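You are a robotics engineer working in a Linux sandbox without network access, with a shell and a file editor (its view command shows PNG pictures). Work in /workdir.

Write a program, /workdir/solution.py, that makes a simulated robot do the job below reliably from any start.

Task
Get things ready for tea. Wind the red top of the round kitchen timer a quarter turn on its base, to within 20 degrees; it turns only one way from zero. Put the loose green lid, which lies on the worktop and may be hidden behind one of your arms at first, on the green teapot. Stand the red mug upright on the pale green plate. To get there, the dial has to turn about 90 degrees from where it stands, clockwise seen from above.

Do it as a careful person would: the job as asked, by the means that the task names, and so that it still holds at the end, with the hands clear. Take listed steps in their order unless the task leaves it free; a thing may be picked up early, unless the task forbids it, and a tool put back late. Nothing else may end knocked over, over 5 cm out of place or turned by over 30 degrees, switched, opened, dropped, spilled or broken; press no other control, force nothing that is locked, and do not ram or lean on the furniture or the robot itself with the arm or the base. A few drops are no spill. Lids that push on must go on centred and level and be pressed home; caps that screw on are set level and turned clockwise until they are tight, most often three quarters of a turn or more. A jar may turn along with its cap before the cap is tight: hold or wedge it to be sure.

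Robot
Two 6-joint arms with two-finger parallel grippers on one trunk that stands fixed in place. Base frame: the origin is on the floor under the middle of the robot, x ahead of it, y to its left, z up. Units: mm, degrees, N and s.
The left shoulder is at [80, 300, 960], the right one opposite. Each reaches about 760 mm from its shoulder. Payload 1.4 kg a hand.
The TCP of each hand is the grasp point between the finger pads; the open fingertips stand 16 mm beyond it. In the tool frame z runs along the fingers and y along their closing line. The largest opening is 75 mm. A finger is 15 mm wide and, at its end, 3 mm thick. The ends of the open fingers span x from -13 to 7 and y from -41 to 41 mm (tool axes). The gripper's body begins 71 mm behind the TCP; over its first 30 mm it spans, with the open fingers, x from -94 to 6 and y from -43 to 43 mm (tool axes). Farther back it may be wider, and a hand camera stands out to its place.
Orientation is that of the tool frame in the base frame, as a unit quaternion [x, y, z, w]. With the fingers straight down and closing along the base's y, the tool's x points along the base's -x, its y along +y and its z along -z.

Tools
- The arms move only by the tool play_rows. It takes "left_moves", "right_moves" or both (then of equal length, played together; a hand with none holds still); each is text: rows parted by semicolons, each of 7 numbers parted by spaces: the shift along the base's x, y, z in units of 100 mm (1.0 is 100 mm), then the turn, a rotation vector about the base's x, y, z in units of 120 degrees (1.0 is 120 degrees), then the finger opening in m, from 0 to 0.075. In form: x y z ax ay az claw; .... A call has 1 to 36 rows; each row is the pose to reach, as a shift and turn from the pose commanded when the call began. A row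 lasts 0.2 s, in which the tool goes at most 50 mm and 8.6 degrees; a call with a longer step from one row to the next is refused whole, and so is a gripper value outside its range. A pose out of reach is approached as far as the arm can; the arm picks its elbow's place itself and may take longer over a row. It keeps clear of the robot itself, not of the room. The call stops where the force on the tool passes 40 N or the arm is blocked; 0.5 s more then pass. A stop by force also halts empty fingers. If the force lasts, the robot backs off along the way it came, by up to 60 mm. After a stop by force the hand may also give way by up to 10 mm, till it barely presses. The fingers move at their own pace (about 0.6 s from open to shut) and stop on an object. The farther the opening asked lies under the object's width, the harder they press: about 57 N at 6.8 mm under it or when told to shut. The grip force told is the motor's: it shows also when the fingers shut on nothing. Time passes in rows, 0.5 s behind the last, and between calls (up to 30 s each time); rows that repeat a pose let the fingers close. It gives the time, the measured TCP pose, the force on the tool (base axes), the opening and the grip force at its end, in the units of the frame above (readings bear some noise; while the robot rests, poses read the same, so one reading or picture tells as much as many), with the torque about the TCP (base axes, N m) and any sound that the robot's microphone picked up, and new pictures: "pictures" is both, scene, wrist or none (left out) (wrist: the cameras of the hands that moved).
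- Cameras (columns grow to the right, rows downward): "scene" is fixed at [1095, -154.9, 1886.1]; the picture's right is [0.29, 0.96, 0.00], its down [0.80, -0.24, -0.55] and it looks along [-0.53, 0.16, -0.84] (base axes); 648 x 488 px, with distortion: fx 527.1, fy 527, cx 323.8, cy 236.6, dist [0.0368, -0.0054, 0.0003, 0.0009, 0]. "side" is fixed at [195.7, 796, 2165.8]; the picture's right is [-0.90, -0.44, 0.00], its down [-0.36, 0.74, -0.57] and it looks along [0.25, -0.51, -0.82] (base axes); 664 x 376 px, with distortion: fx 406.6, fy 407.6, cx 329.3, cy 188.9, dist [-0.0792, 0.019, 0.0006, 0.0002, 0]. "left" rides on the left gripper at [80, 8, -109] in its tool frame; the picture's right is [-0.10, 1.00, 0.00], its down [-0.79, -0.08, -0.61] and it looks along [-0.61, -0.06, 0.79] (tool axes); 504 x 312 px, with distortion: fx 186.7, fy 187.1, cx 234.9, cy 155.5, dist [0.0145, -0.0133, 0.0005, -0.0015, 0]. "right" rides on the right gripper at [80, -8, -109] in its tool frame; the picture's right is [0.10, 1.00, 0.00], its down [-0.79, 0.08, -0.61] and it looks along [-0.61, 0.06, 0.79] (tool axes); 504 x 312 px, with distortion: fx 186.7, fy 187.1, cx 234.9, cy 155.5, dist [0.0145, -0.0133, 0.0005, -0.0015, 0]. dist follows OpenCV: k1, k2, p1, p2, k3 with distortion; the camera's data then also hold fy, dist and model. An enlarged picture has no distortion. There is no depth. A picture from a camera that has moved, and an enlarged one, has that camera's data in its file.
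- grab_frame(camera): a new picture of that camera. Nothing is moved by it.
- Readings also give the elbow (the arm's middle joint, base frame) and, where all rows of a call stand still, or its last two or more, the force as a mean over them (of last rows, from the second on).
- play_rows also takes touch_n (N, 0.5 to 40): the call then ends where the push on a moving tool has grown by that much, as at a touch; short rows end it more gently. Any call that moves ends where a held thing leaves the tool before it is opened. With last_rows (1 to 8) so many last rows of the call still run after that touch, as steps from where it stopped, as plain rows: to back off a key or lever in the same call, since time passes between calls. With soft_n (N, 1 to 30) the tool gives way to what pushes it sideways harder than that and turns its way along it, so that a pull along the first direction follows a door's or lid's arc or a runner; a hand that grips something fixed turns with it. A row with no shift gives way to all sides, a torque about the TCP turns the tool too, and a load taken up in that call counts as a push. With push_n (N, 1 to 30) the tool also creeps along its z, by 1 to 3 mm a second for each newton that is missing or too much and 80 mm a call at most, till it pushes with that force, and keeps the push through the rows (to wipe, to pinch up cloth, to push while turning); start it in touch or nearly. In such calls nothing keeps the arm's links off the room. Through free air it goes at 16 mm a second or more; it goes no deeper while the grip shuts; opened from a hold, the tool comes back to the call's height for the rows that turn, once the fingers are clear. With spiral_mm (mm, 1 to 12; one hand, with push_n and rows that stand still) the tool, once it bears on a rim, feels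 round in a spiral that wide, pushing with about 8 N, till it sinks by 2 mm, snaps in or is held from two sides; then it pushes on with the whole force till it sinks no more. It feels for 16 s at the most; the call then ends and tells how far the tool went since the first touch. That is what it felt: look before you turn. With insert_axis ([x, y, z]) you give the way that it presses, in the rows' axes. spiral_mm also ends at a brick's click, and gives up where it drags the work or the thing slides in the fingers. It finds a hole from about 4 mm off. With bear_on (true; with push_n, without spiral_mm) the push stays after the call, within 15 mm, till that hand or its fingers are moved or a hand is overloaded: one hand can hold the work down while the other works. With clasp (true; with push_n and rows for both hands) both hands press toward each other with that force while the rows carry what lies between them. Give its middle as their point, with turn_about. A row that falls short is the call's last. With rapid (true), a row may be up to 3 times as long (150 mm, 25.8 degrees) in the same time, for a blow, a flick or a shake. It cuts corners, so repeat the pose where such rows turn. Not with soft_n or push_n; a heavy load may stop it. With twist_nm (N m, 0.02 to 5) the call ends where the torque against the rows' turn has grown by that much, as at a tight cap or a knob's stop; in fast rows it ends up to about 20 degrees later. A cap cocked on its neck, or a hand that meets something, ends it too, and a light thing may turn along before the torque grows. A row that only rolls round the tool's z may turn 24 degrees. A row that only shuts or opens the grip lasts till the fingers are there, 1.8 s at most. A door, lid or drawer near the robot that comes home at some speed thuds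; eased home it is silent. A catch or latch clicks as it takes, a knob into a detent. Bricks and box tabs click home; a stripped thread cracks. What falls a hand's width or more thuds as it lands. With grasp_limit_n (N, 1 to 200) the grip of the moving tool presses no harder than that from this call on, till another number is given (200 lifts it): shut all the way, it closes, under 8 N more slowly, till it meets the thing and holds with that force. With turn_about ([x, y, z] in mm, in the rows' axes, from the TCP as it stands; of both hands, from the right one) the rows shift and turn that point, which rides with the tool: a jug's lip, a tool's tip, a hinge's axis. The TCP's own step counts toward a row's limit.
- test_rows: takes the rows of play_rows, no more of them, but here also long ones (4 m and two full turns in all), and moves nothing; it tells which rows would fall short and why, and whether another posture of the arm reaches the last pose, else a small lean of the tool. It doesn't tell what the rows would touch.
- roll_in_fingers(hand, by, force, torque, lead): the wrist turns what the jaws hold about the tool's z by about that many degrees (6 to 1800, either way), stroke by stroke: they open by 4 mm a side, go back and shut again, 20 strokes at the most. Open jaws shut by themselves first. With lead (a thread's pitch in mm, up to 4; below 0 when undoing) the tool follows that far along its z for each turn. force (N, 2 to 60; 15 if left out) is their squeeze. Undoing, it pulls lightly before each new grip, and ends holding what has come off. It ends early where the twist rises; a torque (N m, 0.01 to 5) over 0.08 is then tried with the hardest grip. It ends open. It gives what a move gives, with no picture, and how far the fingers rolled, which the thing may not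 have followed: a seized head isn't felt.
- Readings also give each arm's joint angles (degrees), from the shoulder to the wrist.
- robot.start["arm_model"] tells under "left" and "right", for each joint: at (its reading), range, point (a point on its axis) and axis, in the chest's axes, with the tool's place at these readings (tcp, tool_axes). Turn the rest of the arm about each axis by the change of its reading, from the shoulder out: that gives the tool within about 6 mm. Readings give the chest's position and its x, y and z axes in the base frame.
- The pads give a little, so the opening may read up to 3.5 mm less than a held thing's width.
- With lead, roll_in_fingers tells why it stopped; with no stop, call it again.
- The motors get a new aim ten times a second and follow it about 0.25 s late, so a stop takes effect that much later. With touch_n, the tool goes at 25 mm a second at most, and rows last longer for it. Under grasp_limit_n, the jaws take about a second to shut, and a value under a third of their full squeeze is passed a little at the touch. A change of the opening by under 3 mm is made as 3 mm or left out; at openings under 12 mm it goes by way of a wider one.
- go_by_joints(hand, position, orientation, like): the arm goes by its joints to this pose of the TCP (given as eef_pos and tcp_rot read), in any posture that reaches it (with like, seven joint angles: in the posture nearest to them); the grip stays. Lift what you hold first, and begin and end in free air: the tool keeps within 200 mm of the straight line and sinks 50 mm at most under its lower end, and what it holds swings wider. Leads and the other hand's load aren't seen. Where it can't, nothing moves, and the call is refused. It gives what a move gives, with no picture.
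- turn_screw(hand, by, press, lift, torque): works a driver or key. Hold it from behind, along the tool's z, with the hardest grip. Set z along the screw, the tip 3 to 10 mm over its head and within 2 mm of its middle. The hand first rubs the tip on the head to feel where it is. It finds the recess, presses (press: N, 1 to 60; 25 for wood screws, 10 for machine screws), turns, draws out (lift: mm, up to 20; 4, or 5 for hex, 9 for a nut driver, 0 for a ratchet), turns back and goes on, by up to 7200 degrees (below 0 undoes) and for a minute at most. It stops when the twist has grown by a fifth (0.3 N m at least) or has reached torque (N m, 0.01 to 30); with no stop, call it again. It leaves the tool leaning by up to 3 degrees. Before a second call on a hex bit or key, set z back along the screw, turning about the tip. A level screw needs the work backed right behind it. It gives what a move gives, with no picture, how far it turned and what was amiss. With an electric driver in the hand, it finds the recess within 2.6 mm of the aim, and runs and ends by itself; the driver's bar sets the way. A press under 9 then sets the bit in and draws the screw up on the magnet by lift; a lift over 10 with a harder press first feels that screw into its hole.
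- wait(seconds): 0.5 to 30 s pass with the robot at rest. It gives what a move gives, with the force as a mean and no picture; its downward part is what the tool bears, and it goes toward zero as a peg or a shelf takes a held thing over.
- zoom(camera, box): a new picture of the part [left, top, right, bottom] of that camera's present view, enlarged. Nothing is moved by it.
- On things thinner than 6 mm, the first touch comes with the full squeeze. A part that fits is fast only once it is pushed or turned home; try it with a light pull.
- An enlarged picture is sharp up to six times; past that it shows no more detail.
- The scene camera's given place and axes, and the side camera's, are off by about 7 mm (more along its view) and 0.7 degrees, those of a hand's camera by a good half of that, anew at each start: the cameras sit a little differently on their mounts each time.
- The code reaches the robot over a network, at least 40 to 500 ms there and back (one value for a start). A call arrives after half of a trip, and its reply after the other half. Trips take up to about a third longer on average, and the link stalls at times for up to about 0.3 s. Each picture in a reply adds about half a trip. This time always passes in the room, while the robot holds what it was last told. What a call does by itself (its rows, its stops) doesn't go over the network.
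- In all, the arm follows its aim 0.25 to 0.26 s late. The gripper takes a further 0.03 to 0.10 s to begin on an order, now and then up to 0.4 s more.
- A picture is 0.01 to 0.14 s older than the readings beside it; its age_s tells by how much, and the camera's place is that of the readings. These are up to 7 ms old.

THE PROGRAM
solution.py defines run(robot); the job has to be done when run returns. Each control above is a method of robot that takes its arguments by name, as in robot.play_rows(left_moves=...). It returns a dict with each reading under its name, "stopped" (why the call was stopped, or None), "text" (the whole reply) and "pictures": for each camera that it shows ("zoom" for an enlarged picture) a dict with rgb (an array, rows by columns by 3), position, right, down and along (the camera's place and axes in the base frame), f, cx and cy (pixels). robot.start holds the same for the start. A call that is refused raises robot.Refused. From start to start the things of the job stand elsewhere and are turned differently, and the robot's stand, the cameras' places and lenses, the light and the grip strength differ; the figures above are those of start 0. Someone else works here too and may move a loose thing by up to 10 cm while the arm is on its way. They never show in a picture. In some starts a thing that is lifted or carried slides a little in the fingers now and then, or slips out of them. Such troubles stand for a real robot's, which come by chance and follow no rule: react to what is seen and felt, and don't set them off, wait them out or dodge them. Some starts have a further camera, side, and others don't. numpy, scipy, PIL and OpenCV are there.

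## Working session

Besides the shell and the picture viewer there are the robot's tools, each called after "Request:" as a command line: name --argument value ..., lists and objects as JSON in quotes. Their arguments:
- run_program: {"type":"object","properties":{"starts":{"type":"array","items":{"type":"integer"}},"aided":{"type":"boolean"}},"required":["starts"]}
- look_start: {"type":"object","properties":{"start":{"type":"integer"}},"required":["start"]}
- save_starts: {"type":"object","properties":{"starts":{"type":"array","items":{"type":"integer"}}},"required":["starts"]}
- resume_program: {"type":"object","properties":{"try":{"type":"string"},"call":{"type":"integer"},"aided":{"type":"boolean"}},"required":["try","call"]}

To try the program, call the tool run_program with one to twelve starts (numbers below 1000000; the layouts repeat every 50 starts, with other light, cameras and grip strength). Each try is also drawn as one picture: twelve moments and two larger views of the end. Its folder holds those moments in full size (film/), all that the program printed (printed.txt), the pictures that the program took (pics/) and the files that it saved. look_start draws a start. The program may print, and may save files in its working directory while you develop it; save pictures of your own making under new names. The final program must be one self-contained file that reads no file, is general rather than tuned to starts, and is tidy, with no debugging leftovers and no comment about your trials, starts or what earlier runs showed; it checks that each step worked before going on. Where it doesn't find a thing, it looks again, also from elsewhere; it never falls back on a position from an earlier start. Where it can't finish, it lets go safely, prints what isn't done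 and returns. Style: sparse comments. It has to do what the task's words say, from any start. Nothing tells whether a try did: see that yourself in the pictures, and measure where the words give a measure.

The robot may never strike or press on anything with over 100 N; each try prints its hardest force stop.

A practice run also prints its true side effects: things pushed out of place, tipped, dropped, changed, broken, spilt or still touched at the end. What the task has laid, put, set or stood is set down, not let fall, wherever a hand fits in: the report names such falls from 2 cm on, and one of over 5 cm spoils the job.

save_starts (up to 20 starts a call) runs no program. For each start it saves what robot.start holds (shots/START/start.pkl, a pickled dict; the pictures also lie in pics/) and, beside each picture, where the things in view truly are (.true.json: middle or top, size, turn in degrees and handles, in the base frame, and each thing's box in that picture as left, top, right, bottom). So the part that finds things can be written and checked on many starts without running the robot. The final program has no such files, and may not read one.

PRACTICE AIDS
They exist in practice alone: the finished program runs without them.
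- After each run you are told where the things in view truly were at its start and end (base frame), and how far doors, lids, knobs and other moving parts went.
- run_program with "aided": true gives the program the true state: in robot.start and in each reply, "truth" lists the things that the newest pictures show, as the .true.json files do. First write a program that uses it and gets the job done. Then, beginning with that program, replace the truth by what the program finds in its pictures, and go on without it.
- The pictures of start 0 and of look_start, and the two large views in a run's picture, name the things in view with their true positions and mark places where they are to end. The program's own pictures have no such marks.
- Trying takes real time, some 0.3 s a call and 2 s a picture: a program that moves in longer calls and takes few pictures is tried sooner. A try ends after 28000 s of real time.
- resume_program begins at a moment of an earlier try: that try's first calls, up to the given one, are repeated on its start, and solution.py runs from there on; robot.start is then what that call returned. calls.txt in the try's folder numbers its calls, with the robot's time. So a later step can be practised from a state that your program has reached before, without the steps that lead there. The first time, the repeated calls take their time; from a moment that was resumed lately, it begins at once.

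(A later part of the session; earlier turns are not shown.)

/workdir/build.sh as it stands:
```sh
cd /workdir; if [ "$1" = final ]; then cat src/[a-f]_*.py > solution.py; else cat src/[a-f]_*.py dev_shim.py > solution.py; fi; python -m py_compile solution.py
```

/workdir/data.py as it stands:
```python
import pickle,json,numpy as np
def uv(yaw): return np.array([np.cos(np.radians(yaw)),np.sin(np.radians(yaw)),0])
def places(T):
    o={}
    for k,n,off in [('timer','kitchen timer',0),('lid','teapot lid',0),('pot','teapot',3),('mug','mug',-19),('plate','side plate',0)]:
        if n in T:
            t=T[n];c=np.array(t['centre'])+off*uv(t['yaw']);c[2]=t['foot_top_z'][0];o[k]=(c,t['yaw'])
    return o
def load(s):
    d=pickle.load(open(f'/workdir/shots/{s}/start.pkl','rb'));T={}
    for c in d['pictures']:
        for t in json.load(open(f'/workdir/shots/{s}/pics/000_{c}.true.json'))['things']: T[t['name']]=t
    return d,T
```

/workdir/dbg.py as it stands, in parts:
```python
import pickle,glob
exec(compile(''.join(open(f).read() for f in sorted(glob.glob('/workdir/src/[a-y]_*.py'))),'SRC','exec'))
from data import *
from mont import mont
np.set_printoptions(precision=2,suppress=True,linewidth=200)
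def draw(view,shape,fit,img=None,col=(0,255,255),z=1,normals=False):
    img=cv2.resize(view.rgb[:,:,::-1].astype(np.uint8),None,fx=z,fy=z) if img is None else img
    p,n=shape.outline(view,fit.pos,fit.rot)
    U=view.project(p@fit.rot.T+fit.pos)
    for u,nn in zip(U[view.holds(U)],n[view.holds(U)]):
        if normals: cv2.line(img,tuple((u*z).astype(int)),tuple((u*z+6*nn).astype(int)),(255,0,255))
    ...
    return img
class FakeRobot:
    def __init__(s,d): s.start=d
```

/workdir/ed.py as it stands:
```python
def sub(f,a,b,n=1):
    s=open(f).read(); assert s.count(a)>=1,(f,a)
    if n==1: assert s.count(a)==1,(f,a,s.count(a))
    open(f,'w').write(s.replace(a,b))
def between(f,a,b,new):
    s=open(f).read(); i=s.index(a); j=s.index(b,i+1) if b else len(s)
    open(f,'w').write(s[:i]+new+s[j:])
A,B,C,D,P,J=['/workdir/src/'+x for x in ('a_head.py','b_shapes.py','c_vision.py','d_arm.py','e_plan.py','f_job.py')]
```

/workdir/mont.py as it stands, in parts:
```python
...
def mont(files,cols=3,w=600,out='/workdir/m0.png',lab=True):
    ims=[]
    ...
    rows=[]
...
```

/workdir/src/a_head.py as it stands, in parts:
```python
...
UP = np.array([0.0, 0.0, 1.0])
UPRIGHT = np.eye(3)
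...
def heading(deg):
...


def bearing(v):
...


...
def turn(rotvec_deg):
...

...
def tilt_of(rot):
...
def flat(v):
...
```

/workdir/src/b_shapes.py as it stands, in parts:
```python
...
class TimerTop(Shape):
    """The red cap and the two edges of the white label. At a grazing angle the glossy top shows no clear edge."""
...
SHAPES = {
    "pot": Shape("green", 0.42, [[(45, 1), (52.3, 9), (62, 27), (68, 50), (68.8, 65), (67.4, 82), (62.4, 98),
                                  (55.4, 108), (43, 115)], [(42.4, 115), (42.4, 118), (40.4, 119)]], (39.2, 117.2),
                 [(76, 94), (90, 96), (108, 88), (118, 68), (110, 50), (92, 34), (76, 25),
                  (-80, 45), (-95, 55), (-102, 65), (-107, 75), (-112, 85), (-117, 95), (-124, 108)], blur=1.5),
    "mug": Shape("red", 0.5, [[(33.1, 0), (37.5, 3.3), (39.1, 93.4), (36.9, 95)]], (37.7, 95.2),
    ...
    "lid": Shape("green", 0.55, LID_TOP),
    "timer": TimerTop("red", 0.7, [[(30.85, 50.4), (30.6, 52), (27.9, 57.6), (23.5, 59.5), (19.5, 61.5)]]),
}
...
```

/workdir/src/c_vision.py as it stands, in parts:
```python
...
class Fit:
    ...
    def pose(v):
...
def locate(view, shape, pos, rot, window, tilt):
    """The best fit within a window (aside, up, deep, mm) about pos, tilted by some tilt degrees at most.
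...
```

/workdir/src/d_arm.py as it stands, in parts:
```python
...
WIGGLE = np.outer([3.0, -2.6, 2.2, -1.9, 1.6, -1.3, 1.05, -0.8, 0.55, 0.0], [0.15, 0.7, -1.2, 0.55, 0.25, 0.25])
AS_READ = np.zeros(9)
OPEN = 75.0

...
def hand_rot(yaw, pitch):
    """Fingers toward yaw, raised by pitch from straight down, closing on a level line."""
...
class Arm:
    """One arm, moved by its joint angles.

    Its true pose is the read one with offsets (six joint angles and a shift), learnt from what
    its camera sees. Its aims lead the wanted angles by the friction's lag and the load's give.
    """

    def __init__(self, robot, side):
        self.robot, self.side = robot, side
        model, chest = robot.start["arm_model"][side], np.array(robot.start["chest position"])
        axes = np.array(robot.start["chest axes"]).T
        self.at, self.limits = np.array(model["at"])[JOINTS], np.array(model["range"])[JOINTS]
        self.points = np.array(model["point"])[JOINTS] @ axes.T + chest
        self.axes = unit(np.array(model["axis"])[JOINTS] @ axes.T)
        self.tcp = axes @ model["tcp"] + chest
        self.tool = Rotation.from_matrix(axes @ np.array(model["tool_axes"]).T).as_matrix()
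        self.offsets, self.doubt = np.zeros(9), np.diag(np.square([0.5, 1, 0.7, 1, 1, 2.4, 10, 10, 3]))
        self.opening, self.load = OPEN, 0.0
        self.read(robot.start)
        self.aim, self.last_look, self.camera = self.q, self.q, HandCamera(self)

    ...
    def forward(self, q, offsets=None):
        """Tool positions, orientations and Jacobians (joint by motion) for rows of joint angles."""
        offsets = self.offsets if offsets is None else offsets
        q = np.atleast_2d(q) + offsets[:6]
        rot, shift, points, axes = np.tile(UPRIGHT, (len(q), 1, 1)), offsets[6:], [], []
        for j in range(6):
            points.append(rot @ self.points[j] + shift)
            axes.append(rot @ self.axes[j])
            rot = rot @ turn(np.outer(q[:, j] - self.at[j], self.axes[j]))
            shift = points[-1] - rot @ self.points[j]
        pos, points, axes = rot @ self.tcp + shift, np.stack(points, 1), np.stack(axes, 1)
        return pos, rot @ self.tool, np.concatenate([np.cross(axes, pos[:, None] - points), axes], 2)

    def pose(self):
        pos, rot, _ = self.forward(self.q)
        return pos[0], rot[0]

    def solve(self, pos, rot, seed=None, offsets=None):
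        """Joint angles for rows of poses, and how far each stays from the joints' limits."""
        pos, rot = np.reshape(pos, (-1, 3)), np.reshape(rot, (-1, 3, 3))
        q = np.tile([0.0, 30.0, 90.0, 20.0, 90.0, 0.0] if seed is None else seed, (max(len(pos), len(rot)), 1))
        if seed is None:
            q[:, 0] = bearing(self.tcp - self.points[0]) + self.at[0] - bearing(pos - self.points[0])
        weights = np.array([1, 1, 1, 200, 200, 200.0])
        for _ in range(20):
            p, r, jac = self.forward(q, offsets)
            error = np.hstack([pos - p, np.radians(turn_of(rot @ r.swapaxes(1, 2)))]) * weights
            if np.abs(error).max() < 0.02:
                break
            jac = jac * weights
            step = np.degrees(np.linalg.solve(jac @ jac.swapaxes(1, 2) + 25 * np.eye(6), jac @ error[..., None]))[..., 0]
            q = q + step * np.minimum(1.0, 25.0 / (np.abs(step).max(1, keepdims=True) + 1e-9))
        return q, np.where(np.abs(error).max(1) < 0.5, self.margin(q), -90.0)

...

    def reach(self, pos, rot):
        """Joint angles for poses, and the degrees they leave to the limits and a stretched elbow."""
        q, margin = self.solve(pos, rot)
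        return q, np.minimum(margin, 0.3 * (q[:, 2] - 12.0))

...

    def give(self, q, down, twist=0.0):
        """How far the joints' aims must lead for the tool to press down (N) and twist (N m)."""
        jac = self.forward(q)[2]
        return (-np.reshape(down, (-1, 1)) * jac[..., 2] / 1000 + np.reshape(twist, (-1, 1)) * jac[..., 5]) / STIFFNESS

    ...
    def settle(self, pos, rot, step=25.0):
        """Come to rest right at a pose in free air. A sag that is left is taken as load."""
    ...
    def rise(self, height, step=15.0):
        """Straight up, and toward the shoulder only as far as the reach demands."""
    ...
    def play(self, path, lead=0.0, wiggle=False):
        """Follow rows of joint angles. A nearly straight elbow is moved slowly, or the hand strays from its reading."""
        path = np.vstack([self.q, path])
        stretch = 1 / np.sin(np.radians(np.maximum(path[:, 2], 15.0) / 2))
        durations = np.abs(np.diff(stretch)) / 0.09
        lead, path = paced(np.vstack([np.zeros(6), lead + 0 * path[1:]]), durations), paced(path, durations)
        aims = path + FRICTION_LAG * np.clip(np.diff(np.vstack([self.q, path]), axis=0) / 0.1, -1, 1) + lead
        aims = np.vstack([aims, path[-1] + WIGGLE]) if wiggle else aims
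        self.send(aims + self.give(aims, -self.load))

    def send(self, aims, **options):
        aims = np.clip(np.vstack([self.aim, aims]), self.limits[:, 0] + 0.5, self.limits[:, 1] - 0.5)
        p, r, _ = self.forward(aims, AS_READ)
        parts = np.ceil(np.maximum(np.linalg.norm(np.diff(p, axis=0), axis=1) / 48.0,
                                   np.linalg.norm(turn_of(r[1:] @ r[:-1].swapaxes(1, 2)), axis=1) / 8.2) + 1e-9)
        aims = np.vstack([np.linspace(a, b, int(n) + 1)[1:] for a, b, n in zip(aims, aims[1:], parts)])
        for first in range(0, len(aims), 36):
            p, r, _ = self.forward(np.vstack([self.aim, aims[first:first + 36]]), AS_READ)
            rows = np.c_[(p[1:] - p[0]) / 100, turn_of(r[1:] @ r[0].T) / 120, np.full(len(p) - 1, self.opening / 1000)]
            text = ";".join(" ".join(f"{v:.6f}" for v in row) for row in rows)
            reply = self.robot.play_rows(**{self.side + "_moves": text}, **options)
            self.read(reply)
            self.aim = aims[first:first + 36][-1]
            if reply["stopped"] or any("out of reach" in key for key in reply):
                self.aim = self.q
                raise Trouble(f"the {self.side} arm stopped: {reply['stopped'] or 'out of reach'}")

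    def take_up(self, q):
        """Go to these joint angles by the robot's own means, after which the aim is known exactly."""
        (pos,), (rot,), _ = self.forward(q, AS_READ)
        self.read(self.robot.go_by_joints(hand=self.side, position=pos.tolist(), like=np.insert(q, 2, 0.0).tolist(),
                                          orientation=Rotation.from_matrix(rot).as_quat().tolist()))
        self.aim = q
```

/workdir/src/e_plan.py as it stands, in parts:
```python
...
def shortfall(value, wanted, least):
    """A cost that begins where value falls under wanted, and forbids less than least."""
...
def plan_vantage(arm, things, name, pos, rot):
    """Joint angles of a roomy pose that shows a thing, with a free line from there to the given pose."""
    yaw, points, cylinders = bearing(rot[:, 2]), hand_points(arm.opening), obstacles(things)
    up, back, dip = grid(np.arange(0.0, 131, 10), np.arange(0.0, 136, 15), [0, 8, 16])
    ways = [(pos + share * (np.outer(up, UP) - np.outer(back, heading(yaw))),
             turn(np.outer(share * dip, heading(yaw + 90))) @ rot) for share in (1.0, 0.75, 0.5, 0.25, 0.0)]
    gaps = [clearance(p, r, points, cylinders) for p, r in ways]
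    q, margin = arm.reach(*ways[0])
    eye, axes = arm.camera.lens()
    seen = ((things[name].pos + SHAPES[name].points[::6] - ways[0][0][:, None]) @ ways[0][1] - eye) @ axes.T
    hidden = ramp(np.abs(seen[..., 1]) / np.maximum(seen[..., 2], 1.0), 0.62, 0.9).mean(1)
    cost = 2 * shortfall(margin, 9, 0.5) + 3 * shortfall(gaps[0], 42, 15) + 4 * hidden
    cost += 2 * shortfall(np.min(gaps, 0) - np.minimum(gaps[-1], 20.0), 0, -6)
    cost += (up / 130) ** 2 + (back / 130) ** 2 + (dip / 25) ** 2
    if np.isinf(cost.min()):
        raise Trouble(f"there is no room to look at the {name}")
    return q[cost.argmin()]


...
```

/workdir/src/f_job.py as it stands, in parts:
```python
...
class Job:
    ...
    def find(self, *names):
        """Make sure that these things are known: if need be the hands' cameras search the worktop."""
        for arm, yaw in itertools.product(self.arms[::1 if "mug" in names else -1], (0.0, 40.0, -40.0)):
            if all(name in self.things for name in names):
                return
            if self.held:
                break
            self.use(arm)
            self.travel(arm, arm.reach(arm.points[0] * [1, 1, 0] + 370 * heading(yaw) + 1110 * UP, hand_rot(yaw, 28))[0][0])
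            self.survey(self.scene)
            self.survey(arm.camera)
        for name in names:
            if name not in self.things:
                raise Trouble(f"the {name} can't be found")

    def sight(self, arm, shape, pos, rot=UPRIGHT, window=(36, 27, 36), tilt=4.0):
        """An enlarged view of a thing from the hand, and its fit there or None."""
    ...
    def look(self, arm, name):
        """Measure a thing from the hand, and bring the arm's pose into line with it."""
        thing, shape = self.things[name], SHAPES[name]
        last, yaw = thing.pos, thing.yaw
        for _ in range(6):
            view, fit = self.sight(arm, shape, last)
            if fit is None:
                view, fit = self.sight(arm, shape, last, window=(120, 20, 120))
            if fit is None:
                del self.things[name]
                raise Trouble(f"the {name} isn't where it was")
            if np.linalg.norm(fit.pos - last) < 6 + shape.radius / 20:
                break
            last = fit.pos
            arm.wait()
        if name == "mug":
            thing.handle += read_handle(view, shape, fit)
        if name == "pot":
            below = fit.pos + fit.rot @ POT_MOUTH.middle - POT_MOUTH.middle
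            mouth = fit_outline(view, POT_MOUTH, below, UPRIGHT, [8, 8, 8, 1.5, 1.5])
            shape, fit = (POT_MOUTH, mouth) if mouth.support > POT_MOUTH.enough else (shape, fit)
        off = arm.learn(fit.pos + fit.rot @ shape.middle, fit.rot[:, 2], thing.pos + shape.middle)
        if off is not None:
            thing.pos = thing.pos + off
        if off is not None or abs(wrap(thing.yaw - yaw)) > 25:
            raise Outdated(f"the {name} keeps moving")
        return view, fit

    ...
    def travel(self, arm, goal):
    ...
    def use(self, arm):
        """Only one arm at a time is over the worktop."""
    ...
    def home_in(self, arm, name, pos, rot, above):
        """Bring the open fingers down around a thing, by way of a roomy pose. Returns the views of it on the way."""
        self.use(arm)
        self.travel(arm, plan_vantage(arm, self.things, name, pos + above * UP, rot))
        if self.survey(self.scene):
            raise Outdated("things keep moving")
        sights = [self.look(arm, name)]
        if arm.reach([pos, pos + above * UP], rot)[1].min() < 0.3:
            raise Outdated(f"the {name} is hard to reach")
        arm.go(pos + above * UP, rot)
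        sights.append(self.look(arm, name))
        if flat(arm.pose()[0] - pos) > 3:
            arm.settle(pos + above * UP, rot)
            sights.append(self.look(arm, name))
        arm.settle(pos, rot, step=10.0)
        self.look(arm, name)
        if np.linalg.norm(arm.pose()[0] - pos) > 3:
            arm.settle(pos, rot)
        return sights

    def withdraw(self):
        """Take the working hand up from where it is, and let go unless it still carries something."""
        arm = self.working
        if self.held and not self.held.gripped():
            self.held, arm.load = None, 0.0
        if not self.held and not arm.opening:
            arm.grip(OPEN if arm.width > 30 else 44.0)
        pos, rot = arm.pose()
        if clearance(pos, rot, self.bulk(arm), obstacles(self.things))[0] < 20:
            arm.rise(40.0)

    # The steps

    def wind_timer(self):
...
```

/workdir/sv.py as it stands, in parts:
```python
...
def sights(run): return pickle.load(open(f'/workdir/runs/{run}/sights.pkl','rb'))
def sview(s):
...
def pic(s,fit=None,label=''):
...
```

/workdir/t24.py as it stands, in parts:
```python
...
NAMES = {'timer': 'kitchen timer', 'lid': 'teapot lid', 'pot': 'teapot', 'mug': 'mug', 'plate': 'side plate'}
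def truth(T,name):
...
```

```bash
cd /workdir && mkdir -p old/src4 && cp src/* old/src4/ && cat > e30.py <<'EOF'
from ed import *
sub(D,'AS_READ = np.zeros(9)\n','SKEWED = [0, 3, 4, 5]  # the joints whose axes serve to tell how the hand is turned from its reading\nAS_READ = np.zeros(7)\n')
sub(D,'''    Its true pose is the read one with offsets (six joint angles and a shift), learnt from what
    its camera sees. Its aims lead the wanted angles by the friction's lag and the load's give.''',
'''    Its true pose is the read one with offsets (four turns about the TCP and a shift), learnt from what
    its camera sees. Its aims lead the wanted angles by the friction's lag and the load's give.''')
sub(D,'''np.zeros(9), np.diag(np.square([0.5, 1, 0.7, 1, 1, 2.4, 10, 10, 3]))
        self.opening, self.load = OPEN, 0.0''','''AS_READ, np.diag(np.square([0.5, 3.0, 1.5, 2.5, 12, 12, 7]))
        self.opening, self.load, self.adrift = OPEN, 0.0, False''')
between(D,'        q = np.atleast_2d(q) + offsets[:6]','    def pose(self)','''        q = np.atleast_2d(q)
        rot, shift, points, axes = np.tile(UPRIGHT, (len(q), 1, 1)), np.zeros(3), [], []
        for j in range(6):
            points.append(rot @ self.points[j] + shift)
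            axes.append(rot @ self.axes[j])
            rot = rot @ turn(np.outer(q[:, j] - self.at[j], self.axes[j]))
            shift = points[-1] - rot @ self.points[j]
        pos, points, axes = rot @ self.tcp + shift, np.stack(points, 1), np.stack(axes, 1)
        jac = np.concatenate([np.cross(axes, pos[:, None] - points), axes], 2)
        return pos + offsets[4:], turn(offsets[:4] @ axes[:, SKEWED]) @ rot @ self.tool, jac

''')
sub(D,'''        q = np.tile([0.0, 30.0, 90.0, 20.0, 90.0, 0.0] if seed is None else seed, (max(len(pos), len(rot)), 1))
''','''        q = np.zeros((max(len(pos), len(rot)), 6)) + ([0.0, 30.0, 90.0, 20.0, 90.0, 0.0] if seed is None else seed)
''')
between(D,'    def reach(self','    def give(self','''    def truly(self, q):
        """The angles that the joints take where these are read, and their margins."""
        return self.solve(*self.forward(q, self.offsets * [1, 1, 1, 1, 0, 0, 1])[:2], q, AS_READ)

    def reach(self, pos, rot):
        """Joint angles for poses, and the degrees they leave to the limits and a stretched elbow."""
        q, margin = self.solve(pos, rot)
        true_q, true_margin = self.truly(q)
        return q, np.min([margin, true_margin, 0.3 * (q[:, 2] - 12.0), 0.3 * (true_q[:, 2] - 12.0)], 0)

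    def learn(self, seen, up, place, lean):
        """Set the offsets so that a point seen comes to its place and, to within lean degrees, what is seen as up is up.

        Returns how far sideways the point lies off its place, where that is more than the arm can be wrong by.
        """
        moved = min(np.abs(self.q - self.last_look).max(), 40.0)
        self.last_look = self.q
        self.doubt += np.diag(np.square([0.1 + 0.012 * moved] * 4 + [1.5 + 0.12 * moved] * 2 + [1.5 + 0.04 * moved]))
        (pos,), _, (jac,) = self.forward(self.q)
        axes = jac[SKEWED, 3:]
        effect = np.block([[np.radians(np.cross(axes, seen - pos)).T, np.eye(3)], [np.cross(axes, up).T[:2], np.zeros((2, 3))]])
        miss = np.r_[place - seen, -np.degrees(up[:2])]
        spread = effect @ self.doubt @ effect.T + np.diag(np.square([0.5, 0.5, 0.5, lean, lean]))
        if flat(miss) > 5 + 2.5 * np.sqrt(spread[:2, :2].trace() / 2):
            return (seen - place) * [1, 1, 0]
        gain = self.doubt @ effect.T @ np.linalg.inv(spread)
        self.offsets = self.offsets + gain @ miss
        self.doubt -= gain @ effect @ self.doubt
        return None

    def unsure(self):
        """By how many degrees the hand may be pitched otherwise than known."""
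        return np.sqrt(self.doubt[1, 1])

''')
sub(D,'''        stretch = 1 / np.sin(np.radians(np.maximum(path[:, 2], 15.0) / 2))
        durations = np.abs(np.diff(stretch)) / 0.09
''','''        stretch = 1 / np.sin(np.radians(np.maximum([path[:, 2], self.truly(path)[0][:, 2]], 15.0) / 2))
        durations = np.abs(np.diff(stretch)).max(0) / 0.09
''')
sub(D,'''                self.aim = self.q
                raise''','''                self.aim, self.adrift = self.q, True
                raise''')
sub(D,'''        self.aim = q
''','''        self.aim, self.adrift = q, False
''')
sub(P,'cost = 2 * shortfall(margin, 9, 0.5) + 3','cost = (1 + arm.unsure()) * shortfall(margin, 7 + 3.3 * arm.unsure(), 0.5) + 3')
sub(J,'thing.pos + shape.middle)\n        if off','thing.pos + shape.middle, 1 if thing.on_worktop else 8)\n        if off')
sub(J,'''        self.use(arm)
        self.travel(arm, plan_vantage(''','''        def margin():
            return arm.reach([pos, pos + above * UP], rot)[1].min()

        planned, thing = margin(), self.things[name]
        self.use(arm)
        self.travel(arm, plan_vantage(''')
sub(J,'''        if arm.reach([pos, pos + above * UP], rot)[1].min() < 0.3:''','''        if margin() < np.clip(planned - 3, 0.3, 5):''')
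sub(J,'''        self.look(arm, name)
        if np.linalg.norm(arm.pose()[0] - pos) > 3:
            arm.settle(pos, rot)
''','''        fit = self.sight(arm, SHAPES[name], thing.pos, window=(9, 9, 12))[1]
        if not fit or flat(fit.pos - thing.pos) > 5:
            self.look(arm, name)
            arm.settle(pos, rot)
''')
sub(J,'''            arm.rise(40.0)
''','''            arm.rise(40.0)
        if arm.adrift:
            arm.take_up(arm.q)
''')
sub(B,'TimerTop("red", 0.7,','TimerTop("red", 0.55,')
EOF
python e30.py && sh build.sh && cat t26.py t5.py
```

```text
from sv import *
from t24 import truth,NAMES
ims=[]
for run in sys.argv[1:]:
    S=sights(run)
    for s in S:
        if s['name']=='lid' and s['args'][0][2]>950 and s['args'][2][0]==24:
            t=s['T'][NAMES['lid']]; print(run,s['n'],s['fit'][0]-s['args'][0],turn_of(s['fit'][1])[:2],'%.2f'%s['fit'][2],'true',truth(s['T'],'lid')-truth(s['T'],'pot')-109*UP,t['tilt'])
            ims.append(pic(s,label=run[4:]))
mont(ims,4,490)
from dbg import *
import time
def mk(T):
    th={}
    for k,(p,y) in places(T).items():
        th[k]=Thing(p);th[k].handle[int(round(y/5))%72]=1
    return th
if __name__=='__main__':
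  for s in range(40):
    d,T=load(s);arms=[Arm(FakeRobot(d),h) for h in ('left','right')];th=mk(T)
    out=[];t=time.time()
    try:
        p=plan_stroke(arms,th,103);Y=p[2]-np.array([0,0,p[3]]);Q=p[0].reach(th['timer'].pos+grip_offset('timer',Y,p[1])+[[0,0,34],[0,0,0],[0,0,0]],hand_rot(Y,p[1]))[0]
        q=plan_vantage(p[0],th,'timer',th['timer'].pos+grip_offset('timer',p[2],p[1])+34*UP,hand_rot(p[2],p[1]))
        out.append(p[0].side[0]+' '+' '.join('%3.0f'%v for v in p[1:])+' q3 %2.0f %2.0f %2.0f %2.0f'%(q[2],*Q[:,2]))
    except (Trouble,KeyError) as e: out.append(str(e))
    for n in ('lid','mug'):
        try:
            a,pitch,yaw,side=plan_take(arms,th,n);o=grip_offset(n,yaw,pitch,side);R=hand_rot(yaw,pitch);g=(-o@R,R[2]);y2,tip=plan_put(a,th,n,g,seat_of(n,th))
            P,R2=put_pose(seat_of(n,th),y2,tip,g)
            q=plan_vantage(a,th,n,th[n].pos+o+CARGO[n].above*UP,R);v=a.forward(q)[0][0]-th[n].pos-o
            Q=a.reach([th[n].pos+o+CARGO[n].above*UP,th[n].pos+o,P+25*UP,P],[R,R,R2,R2])[0]
            out.append(a.side[0]+' %3.0f %4.0f %2d put %4.0f %d (m %2.0f c %2.0f) v %3.0f %3.0f q3 %3.0f %3.0f %3.0f|%3.0f %3.0f'%(pitch,yaw,side,y2,tip,a.margin(Q).min(),clearance(P,R2,hand_points(44,False),obstacles(th,n))[0],flat(v),v[2],q[2],*Q[:,2]))
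        except (Trouble,KeyError) as e: out.append(str(e))
    print('%2d'%s,' | '.join(out),'%.1f'%(time.time()-t))
```

```bash
cd /workdir && time python t5.py
```

```text
 0 l  46  21  52 q3 62 42 53 76 | r  44   -8  0 put   14 0 (m 28 c 47) v  45  42 q3  66  44  53| 35  49 | l  48   10  1 put   14 0 (m 25 c 72) v  90  42 q3  77  27  48| 52  59 1.3
 1 r  46  42  52 q3 77 80 86 77 | r  44  -21  0 put    6 0 (m 43 c 48) v  15  42 q3  81  78  84| 86  92 | l  27  -27  1 put   14 0 (m 19 c 97) v  60  72 q3  64  48  63| 83  90 1.2
 2 l  46  48  52 q3 39 48 59 96 | r  54   -5  0 put   20 0 (m 28 c 43) v  15  42 q3  75  70  76| 30  45 | l  48  -24 -1 put   18 0 (m 34 c 72) v  90  42 q3  79  36  53| 68  74 1.4
 3 l  46   6  52 q3 64 38 51 69 | r  44  -15  0 put   10 0 (m 39 c 42) v  30  42 q3  69  57  64| 64  72 | l  48    6  1 put   14 0 (m 27 c 72) v  90  42 q3  77  29  49| 69  75 1.2
 4 l  58  16  21 q3 64 28 42 61 | r  44  -11  0 put   15 0 (m 31 c 48) v  15  42 q3  67  63  70| 43  54 | l  33  -13 -1 put   18 0 (m 23 c 95) v  45  72 q3  65  74  85| 37  49 1.4
 5 l  49  23  52 q3 30 29 45 77 | r  44   -7  0 put   16 0 (m 35 c 48) v  30  42 q3  67  55  63| 53  62 | l  30   -9  1 put   11 0 (m 17 c 96) v  75  62 q3  66  34  54| 44  54 1.3
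 6 l  46  51  52 q3 54 61 69 105 | r  50  -11  0 put   13 0 (m 37 c 45) v  15  42 q3  72  67  74| 39  51 | l  39  -30 -1 put   16 0 (m 26 c 89) v  75  62 q3  66  32  52| 48  57 1.4
 7 l  58  30  17 q3 48 23 41 66 | r  48  -10  0 put   12 0 (m 36 c 46) v  30  42 q3  70  59  66| 40  52 | l  39  -11  1 put   13 0 (m 30 c 89) v  75  62 q3  74  49  63| 36  47 1.4
 8 l  55  -4  34 q3 66 41 51 54 | r  52   -7  0 put   19 6 (m 31 c 28) v  45  42 q3  62  33  45| 33  46 | l  42   -9  1 put   35 0 (m 29 c 83) v  75  62 q3  77  53  66| 31  44 1.5
 9 l  46  23  52 q3 55 44 55 86 | r  44  -12  0 put    9 0 (m 37 c 36) v  30  42 q3  62  48  57| 59  68 | l  39  -17 -1 put   13 0 (m 29 c 89) v  75  62 q3  68  36  54| 45  54 1.3
10 l  46  32  52 q3 41 39 52 92 | r  44   -3  0 put   13 0 (m 33 c 48) v  45 102 q3  48  46  55| 47  58 | l  39  -21 -1 put   16 0 (m 27 c 89) v  75  62 q3  67  32  52| 46  55 1.3
11 l  58  -7  34 q3 67 41 51 54 | r  44   -9  0 put   13 0 (m 38 c 30) v  15  42 q3  66  62  69| 62  70 | l  33  -11 -1 put    4 0 (m 21 c 95) v  75  62 q3  73  48  62| 33  47 1.3
12 l  46  26  52 q3 51 38 51 83 | r  48  -10  0 put   14 0 (m 34 c 46) v  15  42 q3  70  65  72| 37  50 | l  30   -9  1 put   16 0 (m 19 c 96) v  45  72 q3  67  60  73| 38  49 1.3
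13 l  46  20  52 q3 60 69 76 93 | r  48   -2  0 put   20 0 (m 28 c 46) v  15  42 q3  68  64  70| 30  46 | l  33    3  1 put   20 0 (m 20 c 95) v  75  62 q3  67  34  54| 46  56 1.3
14 l  46  38  52 q3 48 41 53 89 | r  46  -10  0 put   15 0 (m 32 c 47) v  15  42 q3  66  61  68| 38  51 | l  48    7  1 put   17 0 (m 33 c 72) v  90  42 q3  79  35  52| 80  86 1.1
15 r  58  50  34 q3 68 36 47 51 | r  46   -9  0 put   13 0 (m 31 c 47) v  30  42 q3  62  48  56| 36  49 | l  33  -17 -1 put    5 0 (m 22 c 95) v  60  72 q3  76  64  76| 35  48 1.2
16 l  46  -7  52 q3 76 77 83 91 | r  44  -19  0 put    8 0 (m 44 c 48) v  60  32 q3 120 106 112| 94 101 | l  27  -16  1 put   11 0 (m 24 c 97) v  45  72 q3  67  60  73| 80  86 1.0
17 l  46  36  52 q3 57 46 57 87 | r  52   -4  0 put   28 9 (m 30 c 26) v  45  42 q3  65  41  50| 32  45 | l  51  -25 -1 put   12 0 (m 26 c 67) v  90  42 q3  77  28  48| 62  68 1.1
18 l  46  14  52 q3 60 37 50 74 | r  44   -9  0 put   12 0 (m 34 c 48) v  15  62 q3  54  55  63| 51  60 | l  39   -2  1 put   23 0 (m 28 c 89) v  75  62 q3  68  34  53| 49  57 1.1
19 r  46  82  52 q3 46 53 62 82 | r  44   11  0 put   11 0 (m 36 c 48) v  75  32 q3  86  60  67| 57  66 | l  27  -19 -1 put    5 0 (m 14 c 97) v  75  62 q3  67  36  55| 37  49 1.1
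20 l  52 -10  34 q3 70 46 55 53 | r  44    8  0 put   13 0 (m 33 c 48) v  90  32 q3  90  57  65| 47  58 | l  45  -27 -1 put   11 0 (m 30 c 77) v  90  52 q3  75  32  51| 54  62 1.1
21 l  49  34  34 q3 56 39 51 78 | r  50   -3  0 put   20 0 (m 26 c 45) v  15  42 q3  71  66  73| 28  44 | l  42   10 -1 put    2 0 (m 22 c 83) v  90  52 q3  73  34  53| 24  41 1.3
22 l  46  49  52 q3 59 65 74 111 | r  44   -4  0 put   19 0 (m 32 c 48) v  75  32 q3 100  76  82| 45  56 | l  33  -21 -1 put   23 0 (m 19 c 95) v  75  62 q3  65  32  52| 67  74 1.1
23 l  52  -8  52 q3 68 62 70 55 | r  50   -3  0 put   17 0 (m 31 c 45) v 120 142 q3  57  54  61| 33  47 | l  45    2  1 put   19 0 (m 33 c 77) v  90  52 q3  77  35  53| 55  62 1.2
24 l  52  18  34 q3 66 34 47 65 | r  44   11  0 put   16 0 (m 30 c 48) v  60  72 q3  70  55  63| 39  51 | l  36   -7 -1 put   16 0 (m 25 c 93) v  75  62 q3  88  71  82| 33  46 1.3
25 l  46  32  52 q3 45 37 50 87 | r  44   -7  0 put   13 0 (m 35 c 33) v  15  42 q3  64  59  67| 53  62 | l  45   -5  1 put   12 0 (m 31 c 77) v  90  52 q3  77  33  52| 66  72 1.2
26 r  58  58  52 q3 63 39 49 47 | r  44   -9  0 put   13 0 (m 31 c 44) v  15  42 q3  68  64  71| 42  54 | l  39  -10  1 put   18 0 (m 30 c 89) v  75  62 q3  84  65  77| 37  49 1.3
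27 l  46  42  52 q3 46 38 51 88 | r  52   -9  0 put   13 0 (m 24 c 44) v  45  32 q3  62  26  41| 37  50 | l  57  -52 -1 put   14 0 (m 27 c 56) v 105  42 q3  58  29  48| 61  67 1.2
28 l  46  49  52 q3 50 57 66 103 | r  44   -7  0 put   15 0 (m 30 c 48) v  30  42 q3  64  50  59| 40  52 | l  42  -30 -1 put    5 0 (m 31 c 83) v  90  52 q3  76  35  53| 33  46 1.2
29 l  55  -2  34 q3 66 40 50 53 | r  44   -8  0 put   15 0 (m 34 c 48) v  30  42 q3  70  59  66| 50  60 | l  39  -12  1 put   14 0 (m 29 c 89) v  75  62 q3  75  51  65| 35  47 1.3
30 l  46  46  52 q3 44 52 62 101 | r  44   -7  0 put   15 0 (m 31 c 48) v  30  92 q3  60  63  70| 42  53 | l  36   -9  1 put   34 0 (m 21 c 93) v  75  62 q3  86  68  79| 27  43 1.3
31 l  46  37  52 q3 57 46 57 87 | r  52   -5  0 put   18 0 (m 23 c 44) v  45  42 q3  64  38  48| 25  43 | l  51  -26 -1 put   21 0 (m 25 c 67) v  90  42 q3  77  27  48| 36  47 1.1
32 l  55   6  34 q3 61 31 45 60 | r  44   -9  0 put   14 0 (m 33 c 48) v  45  42 q3  65  41  52| 47  58 | l  39  -12  1 put   16 0 (m 29 c 89) v  60  72 q3  70  74  84| 34  47 1.3
33 l  46  20  52 q3 57 39 52 79 | r  44  -14  0 put   10 0 (m 38 c 48) v  15  42 q3  62  57  65| 63  71 | l  54  -13 -1 put   12 0 (m 29 c 61) v 105  52 q3  67  31  50| 96 101 1.0
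34 l  46  40  52 q3 48 47 57 95 | r  46   -9  0 put   13 0 (m 29 c 47) v  30  42 q3  71  60  67| 32  47 | l  45  -28 -1 put   11 0 (m 24 c 77) v  90  52 q3  73  26  49| 56  64 1.1
35 l  46  56  52 q3 45 52 62 101 | r  48   -2  0 put   18 0 (m 32 c 23) v  15  42 q3  74  70  76| 34  48 | l  54  -32 -1 put   16 0 (m 34 c 61) v  90  42 q3  61  36  53| 60  66 1.2
36 r  58  61  52 q3 59 39 49 57 | r  54   -7  0 put    6 0 (m 31 c 26) v  30  42 q3  66  53  60| 33  47 | l  48  -19 -1 put   16 0 (m 32 c 72) v  90  52 q3  77  34  52| 54  62 1.2
37 l  46  18  52 q3 65 40 52 70 | r  44   -4  0 put   15 0 (m 34 c 48) v  45  42 q3  66  43  53| 49  59 | l  33   -6  1 put   30 0 (m 21 c 95) v  75  62 q3  67  36  55| 34  47 1.1
38 l  52  35  52 q3 47 33 47 85 | r  50  -13  0 put    9 0 (m 33 c 31) v  45  42 q3  62  35  46| 45  56 | l  39   -7  1 put   30 0 (m 26 c 89) v  75  62 q3  79  57  69| 30  44 1.3
39 l  46  11  52 q3 61 44 55 72 | r  46   -8  0 put   13 0 (m 30 c 42) v  45  42 q3  67  45  54| 33  48 | l  36   -7 -1 put   19 0 (m 26 c 93) v  75  62 q3  71  43  59| 37  49 1.2
real	0m50.007s
user	0m47.436s
sys	0m2.626s
```

```bash
cd /workdir && cat > t30.py <<'EOF'
from sv import *
from t24 import truth,NAMES
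import glob
ims=[]
for run in sys.argv[1:]:
    try: S=sights(run)
    except Exception: continue
    for s in S:
        if s['name']=='lid' and s['args'][0][2]>950 and s['args'][2][0]==24:
            t=s['T'][NAMES['lid']]; v=sview(s); sh=SHAPES['lid']; seat=s['args'][0]
            f0=locate(v,sh,*s['args'])
            fits=[f0]+[locate(v,sh,seat+4*heading(a)+4*UP,turn(7*heading(a-90)),(6,6,6),6.0) for a in range(0,360,90)]
            b=max(fits,key=Fit.worth)
            print(run,s['n'],'true',truth(s['T'],'lid')-truth(s['T'],'pot')-109*UP,t['tilt'],'| plain',f0.pos-seat,'%.1f %.2f'%(tilt_of(f0.rot),f0.support),'| best',b.pos-seat,'%.1f %.2f'%(tilt_of(b.rot),b.support))
            ims.append(pic(s,b,label=run[4:]))
mont(ims[:16],4,490)
EOF
ls runs; python t30.py $(ls runs | grep -E '^(017|018|019|020)')
```

```text
003_start0
004_start0
005_start0
006_start0
007_start0
008_start0
008_start7
009_start0
010_start0
011_start0
012_start1
012_start17
012_start2
012_start8
013_start0
014_start0
015_start0
016_start0
017_start0
018_start0
019_start0
020_start0
020_start1
020_start17
020_start27
020_start4
020_start8
021_start27
017_start0 83 true [   2.1    1.9    0.5] 0 | plain [   1.8    2.1   -0.1] 0.5 0.69 | best [   2.0    2.2   -0.3] 0.5 0.72
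020_start0 72 true [   3.1    0.9    0.5] 0 | plain [   3.1    2.0   -0.5] 0.4 0.72 | best [   3.1    2.0   -0.5] 0.4 0.72
020_start1 102 true [   2.2    1.0    0.5] 0 | plain [   2.2    0.7    1.2] 0.9 0.57 | best [   2.2    0.7    1.2] 0.9 0.57
020_start17 76 true [   3.0    0.7    1.5] 6 | plain [   0.7   -0.4    1.5] 2.6 0.46 | best [   6.3    3.2    0.6] 5.1 0.52
020_start27 100 true [   2.9    0.9    0.5] 0 | plain [   2.7    0.4    0.0] 0.7 0.59 | best [   3.2    1.0   -0.8] 0.8 0.60
020_start4 206 true [   1.9    1.3    0.5] 0 | plain [   1.3    1.7    0.8] 1.1 0.63 | best [   1.5    1.7    0.8] 1.2 0.64
020_start8 95 true [   4.0    1.2    1.5] 8 | plain [   3.7    2.7    0.2] 1.4 0.46 | best [   5.3    2.7    2.5] 5.4 0.57
020_start8 128 true [   3.0    0.1    1.5] 5 | plain [   3.5    2.1    1.2] 4.4 0.45 | best [   4.3    2.2    1.3] 2.9 0.56
020_start8 158 true [   4.0    1.1    0.5] 0 | plain [   3.0    2.6   -1.5] 0.9 0.77 | best [   4.2    3.3   -1.8] 0.5 0.83
```

View /workdir/m0.png

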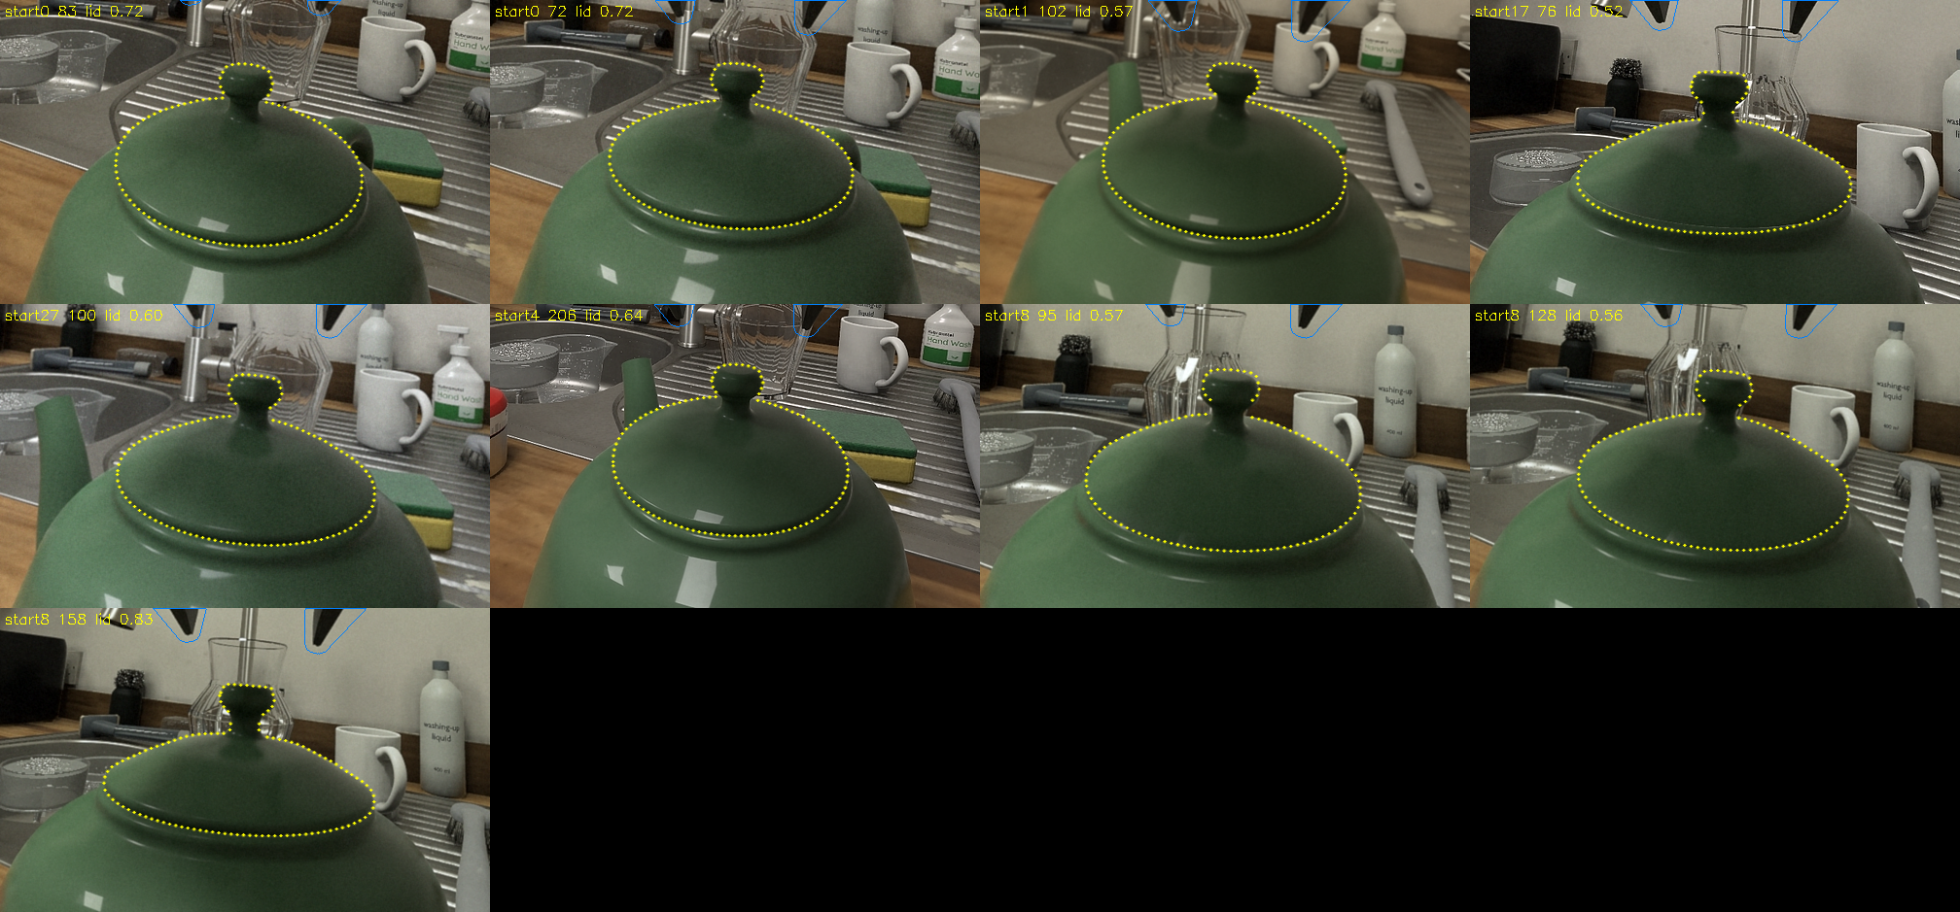

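```bash
cd /workdir && for r in 020_start0 020_start1 020_start4 020_start27 020_start8 020_start17; do echo $r; grep -n -B9 -A1 'grip 44.0 ->' runs/$r/trace.txt | grep -E 'look: to seat|play r' | tail -n +1 | cut -c1-190 | grep -A3 'look: to seat' | tail -4; done; cat > t31.py <<'EOF'
from dbg import *
d,T=load(0);a=Arm(FakeRobot(d),'right')
for p,pitch in (([500,-170,1045],44),([600,-170,1045],48),([670,-100,1045],56)):
    p=np.array(p,float);yaw=bearing(p-a.points[0]);q,m=a.reach(p,hand_rot(yaw,pitch))
    dq=a.give(q,1.0);p2=a.forward(q+dq)[0][0];print(q,dq,(p2-p)@heading(yaw),(p2-p)[2])
EOF
python t31.py
```

```text
020_start0
80- 69 110.9   play r 2 by [0. 0. 0.] err [-0.   0.5  0. ] q [14. 32. 61. 39. 89. -2.] F [1.4 1.3 0.2]  
82- 71 113.8   play r 4 by [-0. -0. 32.] err [ 0.1  0.8 -0.9] q [14. 35. 48. 49. 90. -2.] F [-7.5 -2.  -4.3]  
--
119-100 169.5   look: to seat [ 0.4  3.4 21.1] | true [ 1.   2.8 20.5] 1 sup 0.95
020_start1
119-101 147.1   play r 4 by [-0. -0. 32.] err [ 0.4 -0.3 -3.4] q [ 6.  2. 91. 37. 91.  1.] F [-5.4 -0.1 -4.8]  
--
144-124 181.2   look: to seat [ -2.2 -11.1  29.2] | true [ -1.  -11.7  27.5] 1 sup 1.00
149-127 184.8   look: to seat [-2.2  1.3 20.1] | true [-1.   0.3 18.5] 1 sup 1.00
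020_start4
214-203 357.7   play r 2 by [0. 0. 0.] err [-0.1 -0.2  0.5] q [15. 30. 60. 43. 90. -0.] F [-0.2  0.8 -0.2]  
216-205 360.9   play r 4 by [-0. -0. 32.] err [-0.  -0.1 -1.1] q [15. 33. 48. 51. 90. -0.] F [-8.9 -1.4 -5.5]  
--
247-231 406.9   look: to seat [ 0.2 -0.2 21.3] | true [ 0.6 -0.4 20.5] 1 sup 1.00
020_start27
109- 95 152.3   look: to seat [-0.8  0.2 21.3] | true [-0.1  0.9 20.5] 1 sup 0.96
110- 96 155.7   play r 7 by [  0.9  -0.3 -31.3] err [ 0.7  0.5 11.2] q [13. 35. 59. 30. 90.  1.] F [-6.4 -1.7 -1.6]  0.8
111- 97 156.8   play r 2 by [0. 0. 0.] err [-0.  -0.8  0.5] q [13. 35. 59. 30. 90.  1.] F [ 0.   0.  -0.1]  
113- 99 159.7   play r 4 by [-0. -0. 32.] err [-0.5 -0.6 -0.3] q [13. 38. 47. 40. 90.  1.] F [-7.9 -1.8 -3.8]  
020_start8
184-157 264.9   play r 4 by [-0. -0. 32.] err [ 0.3  0.2 -0.8] q [11. 41. 49. 27. 79. -7.] F [-8.6 -1.7 -3.9]  
--
208-176 293.4   look: to seat [ 1.5  0.4 28.4] | true [ 4.   1.9 27.5] 1 sup 0.85
214-180 301.6   look: to seat [-2.6  2.7 20.9] | true [ 1.   4.9 20.5] 1 sup 0.82
020_start17
--
141-117 207.6   look: to seat [-1.8 -2.9 20.8] | true [14.7 -5.  20.5] 1 sup 0.67
180-150 255.8   look: to seat [ 5.1 -3.1 20. ] | true [12.3 -4.7 20.5] 1 sup 0.94
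185-153 260.3   look: to seat [ 2.9 -2.2 23.4] | true [ 7.3 -3.7 24.5] 0 sup 0.96
[[16.45 11.61 85.39 38.99 89.99 -0.01]] [[ 0.    0.31  0.28  0.77  0.   -0.  ]] -3.1808382628328307 -6.046203551402414
[[13.52 32.06 59.2  40.73 89.99 -0.01]] [[ 0.    0.38  0.28  0.85  0.   -0.  ]] -3.0797664223870123 -7.704822807608252
[[18.14 56.92 20.59 46.48 89.99 -0.01]] [[ 0.    0.45  0.29  1.    0.   -0.  ]] -2.731023174895983 -9.83069633309151
```

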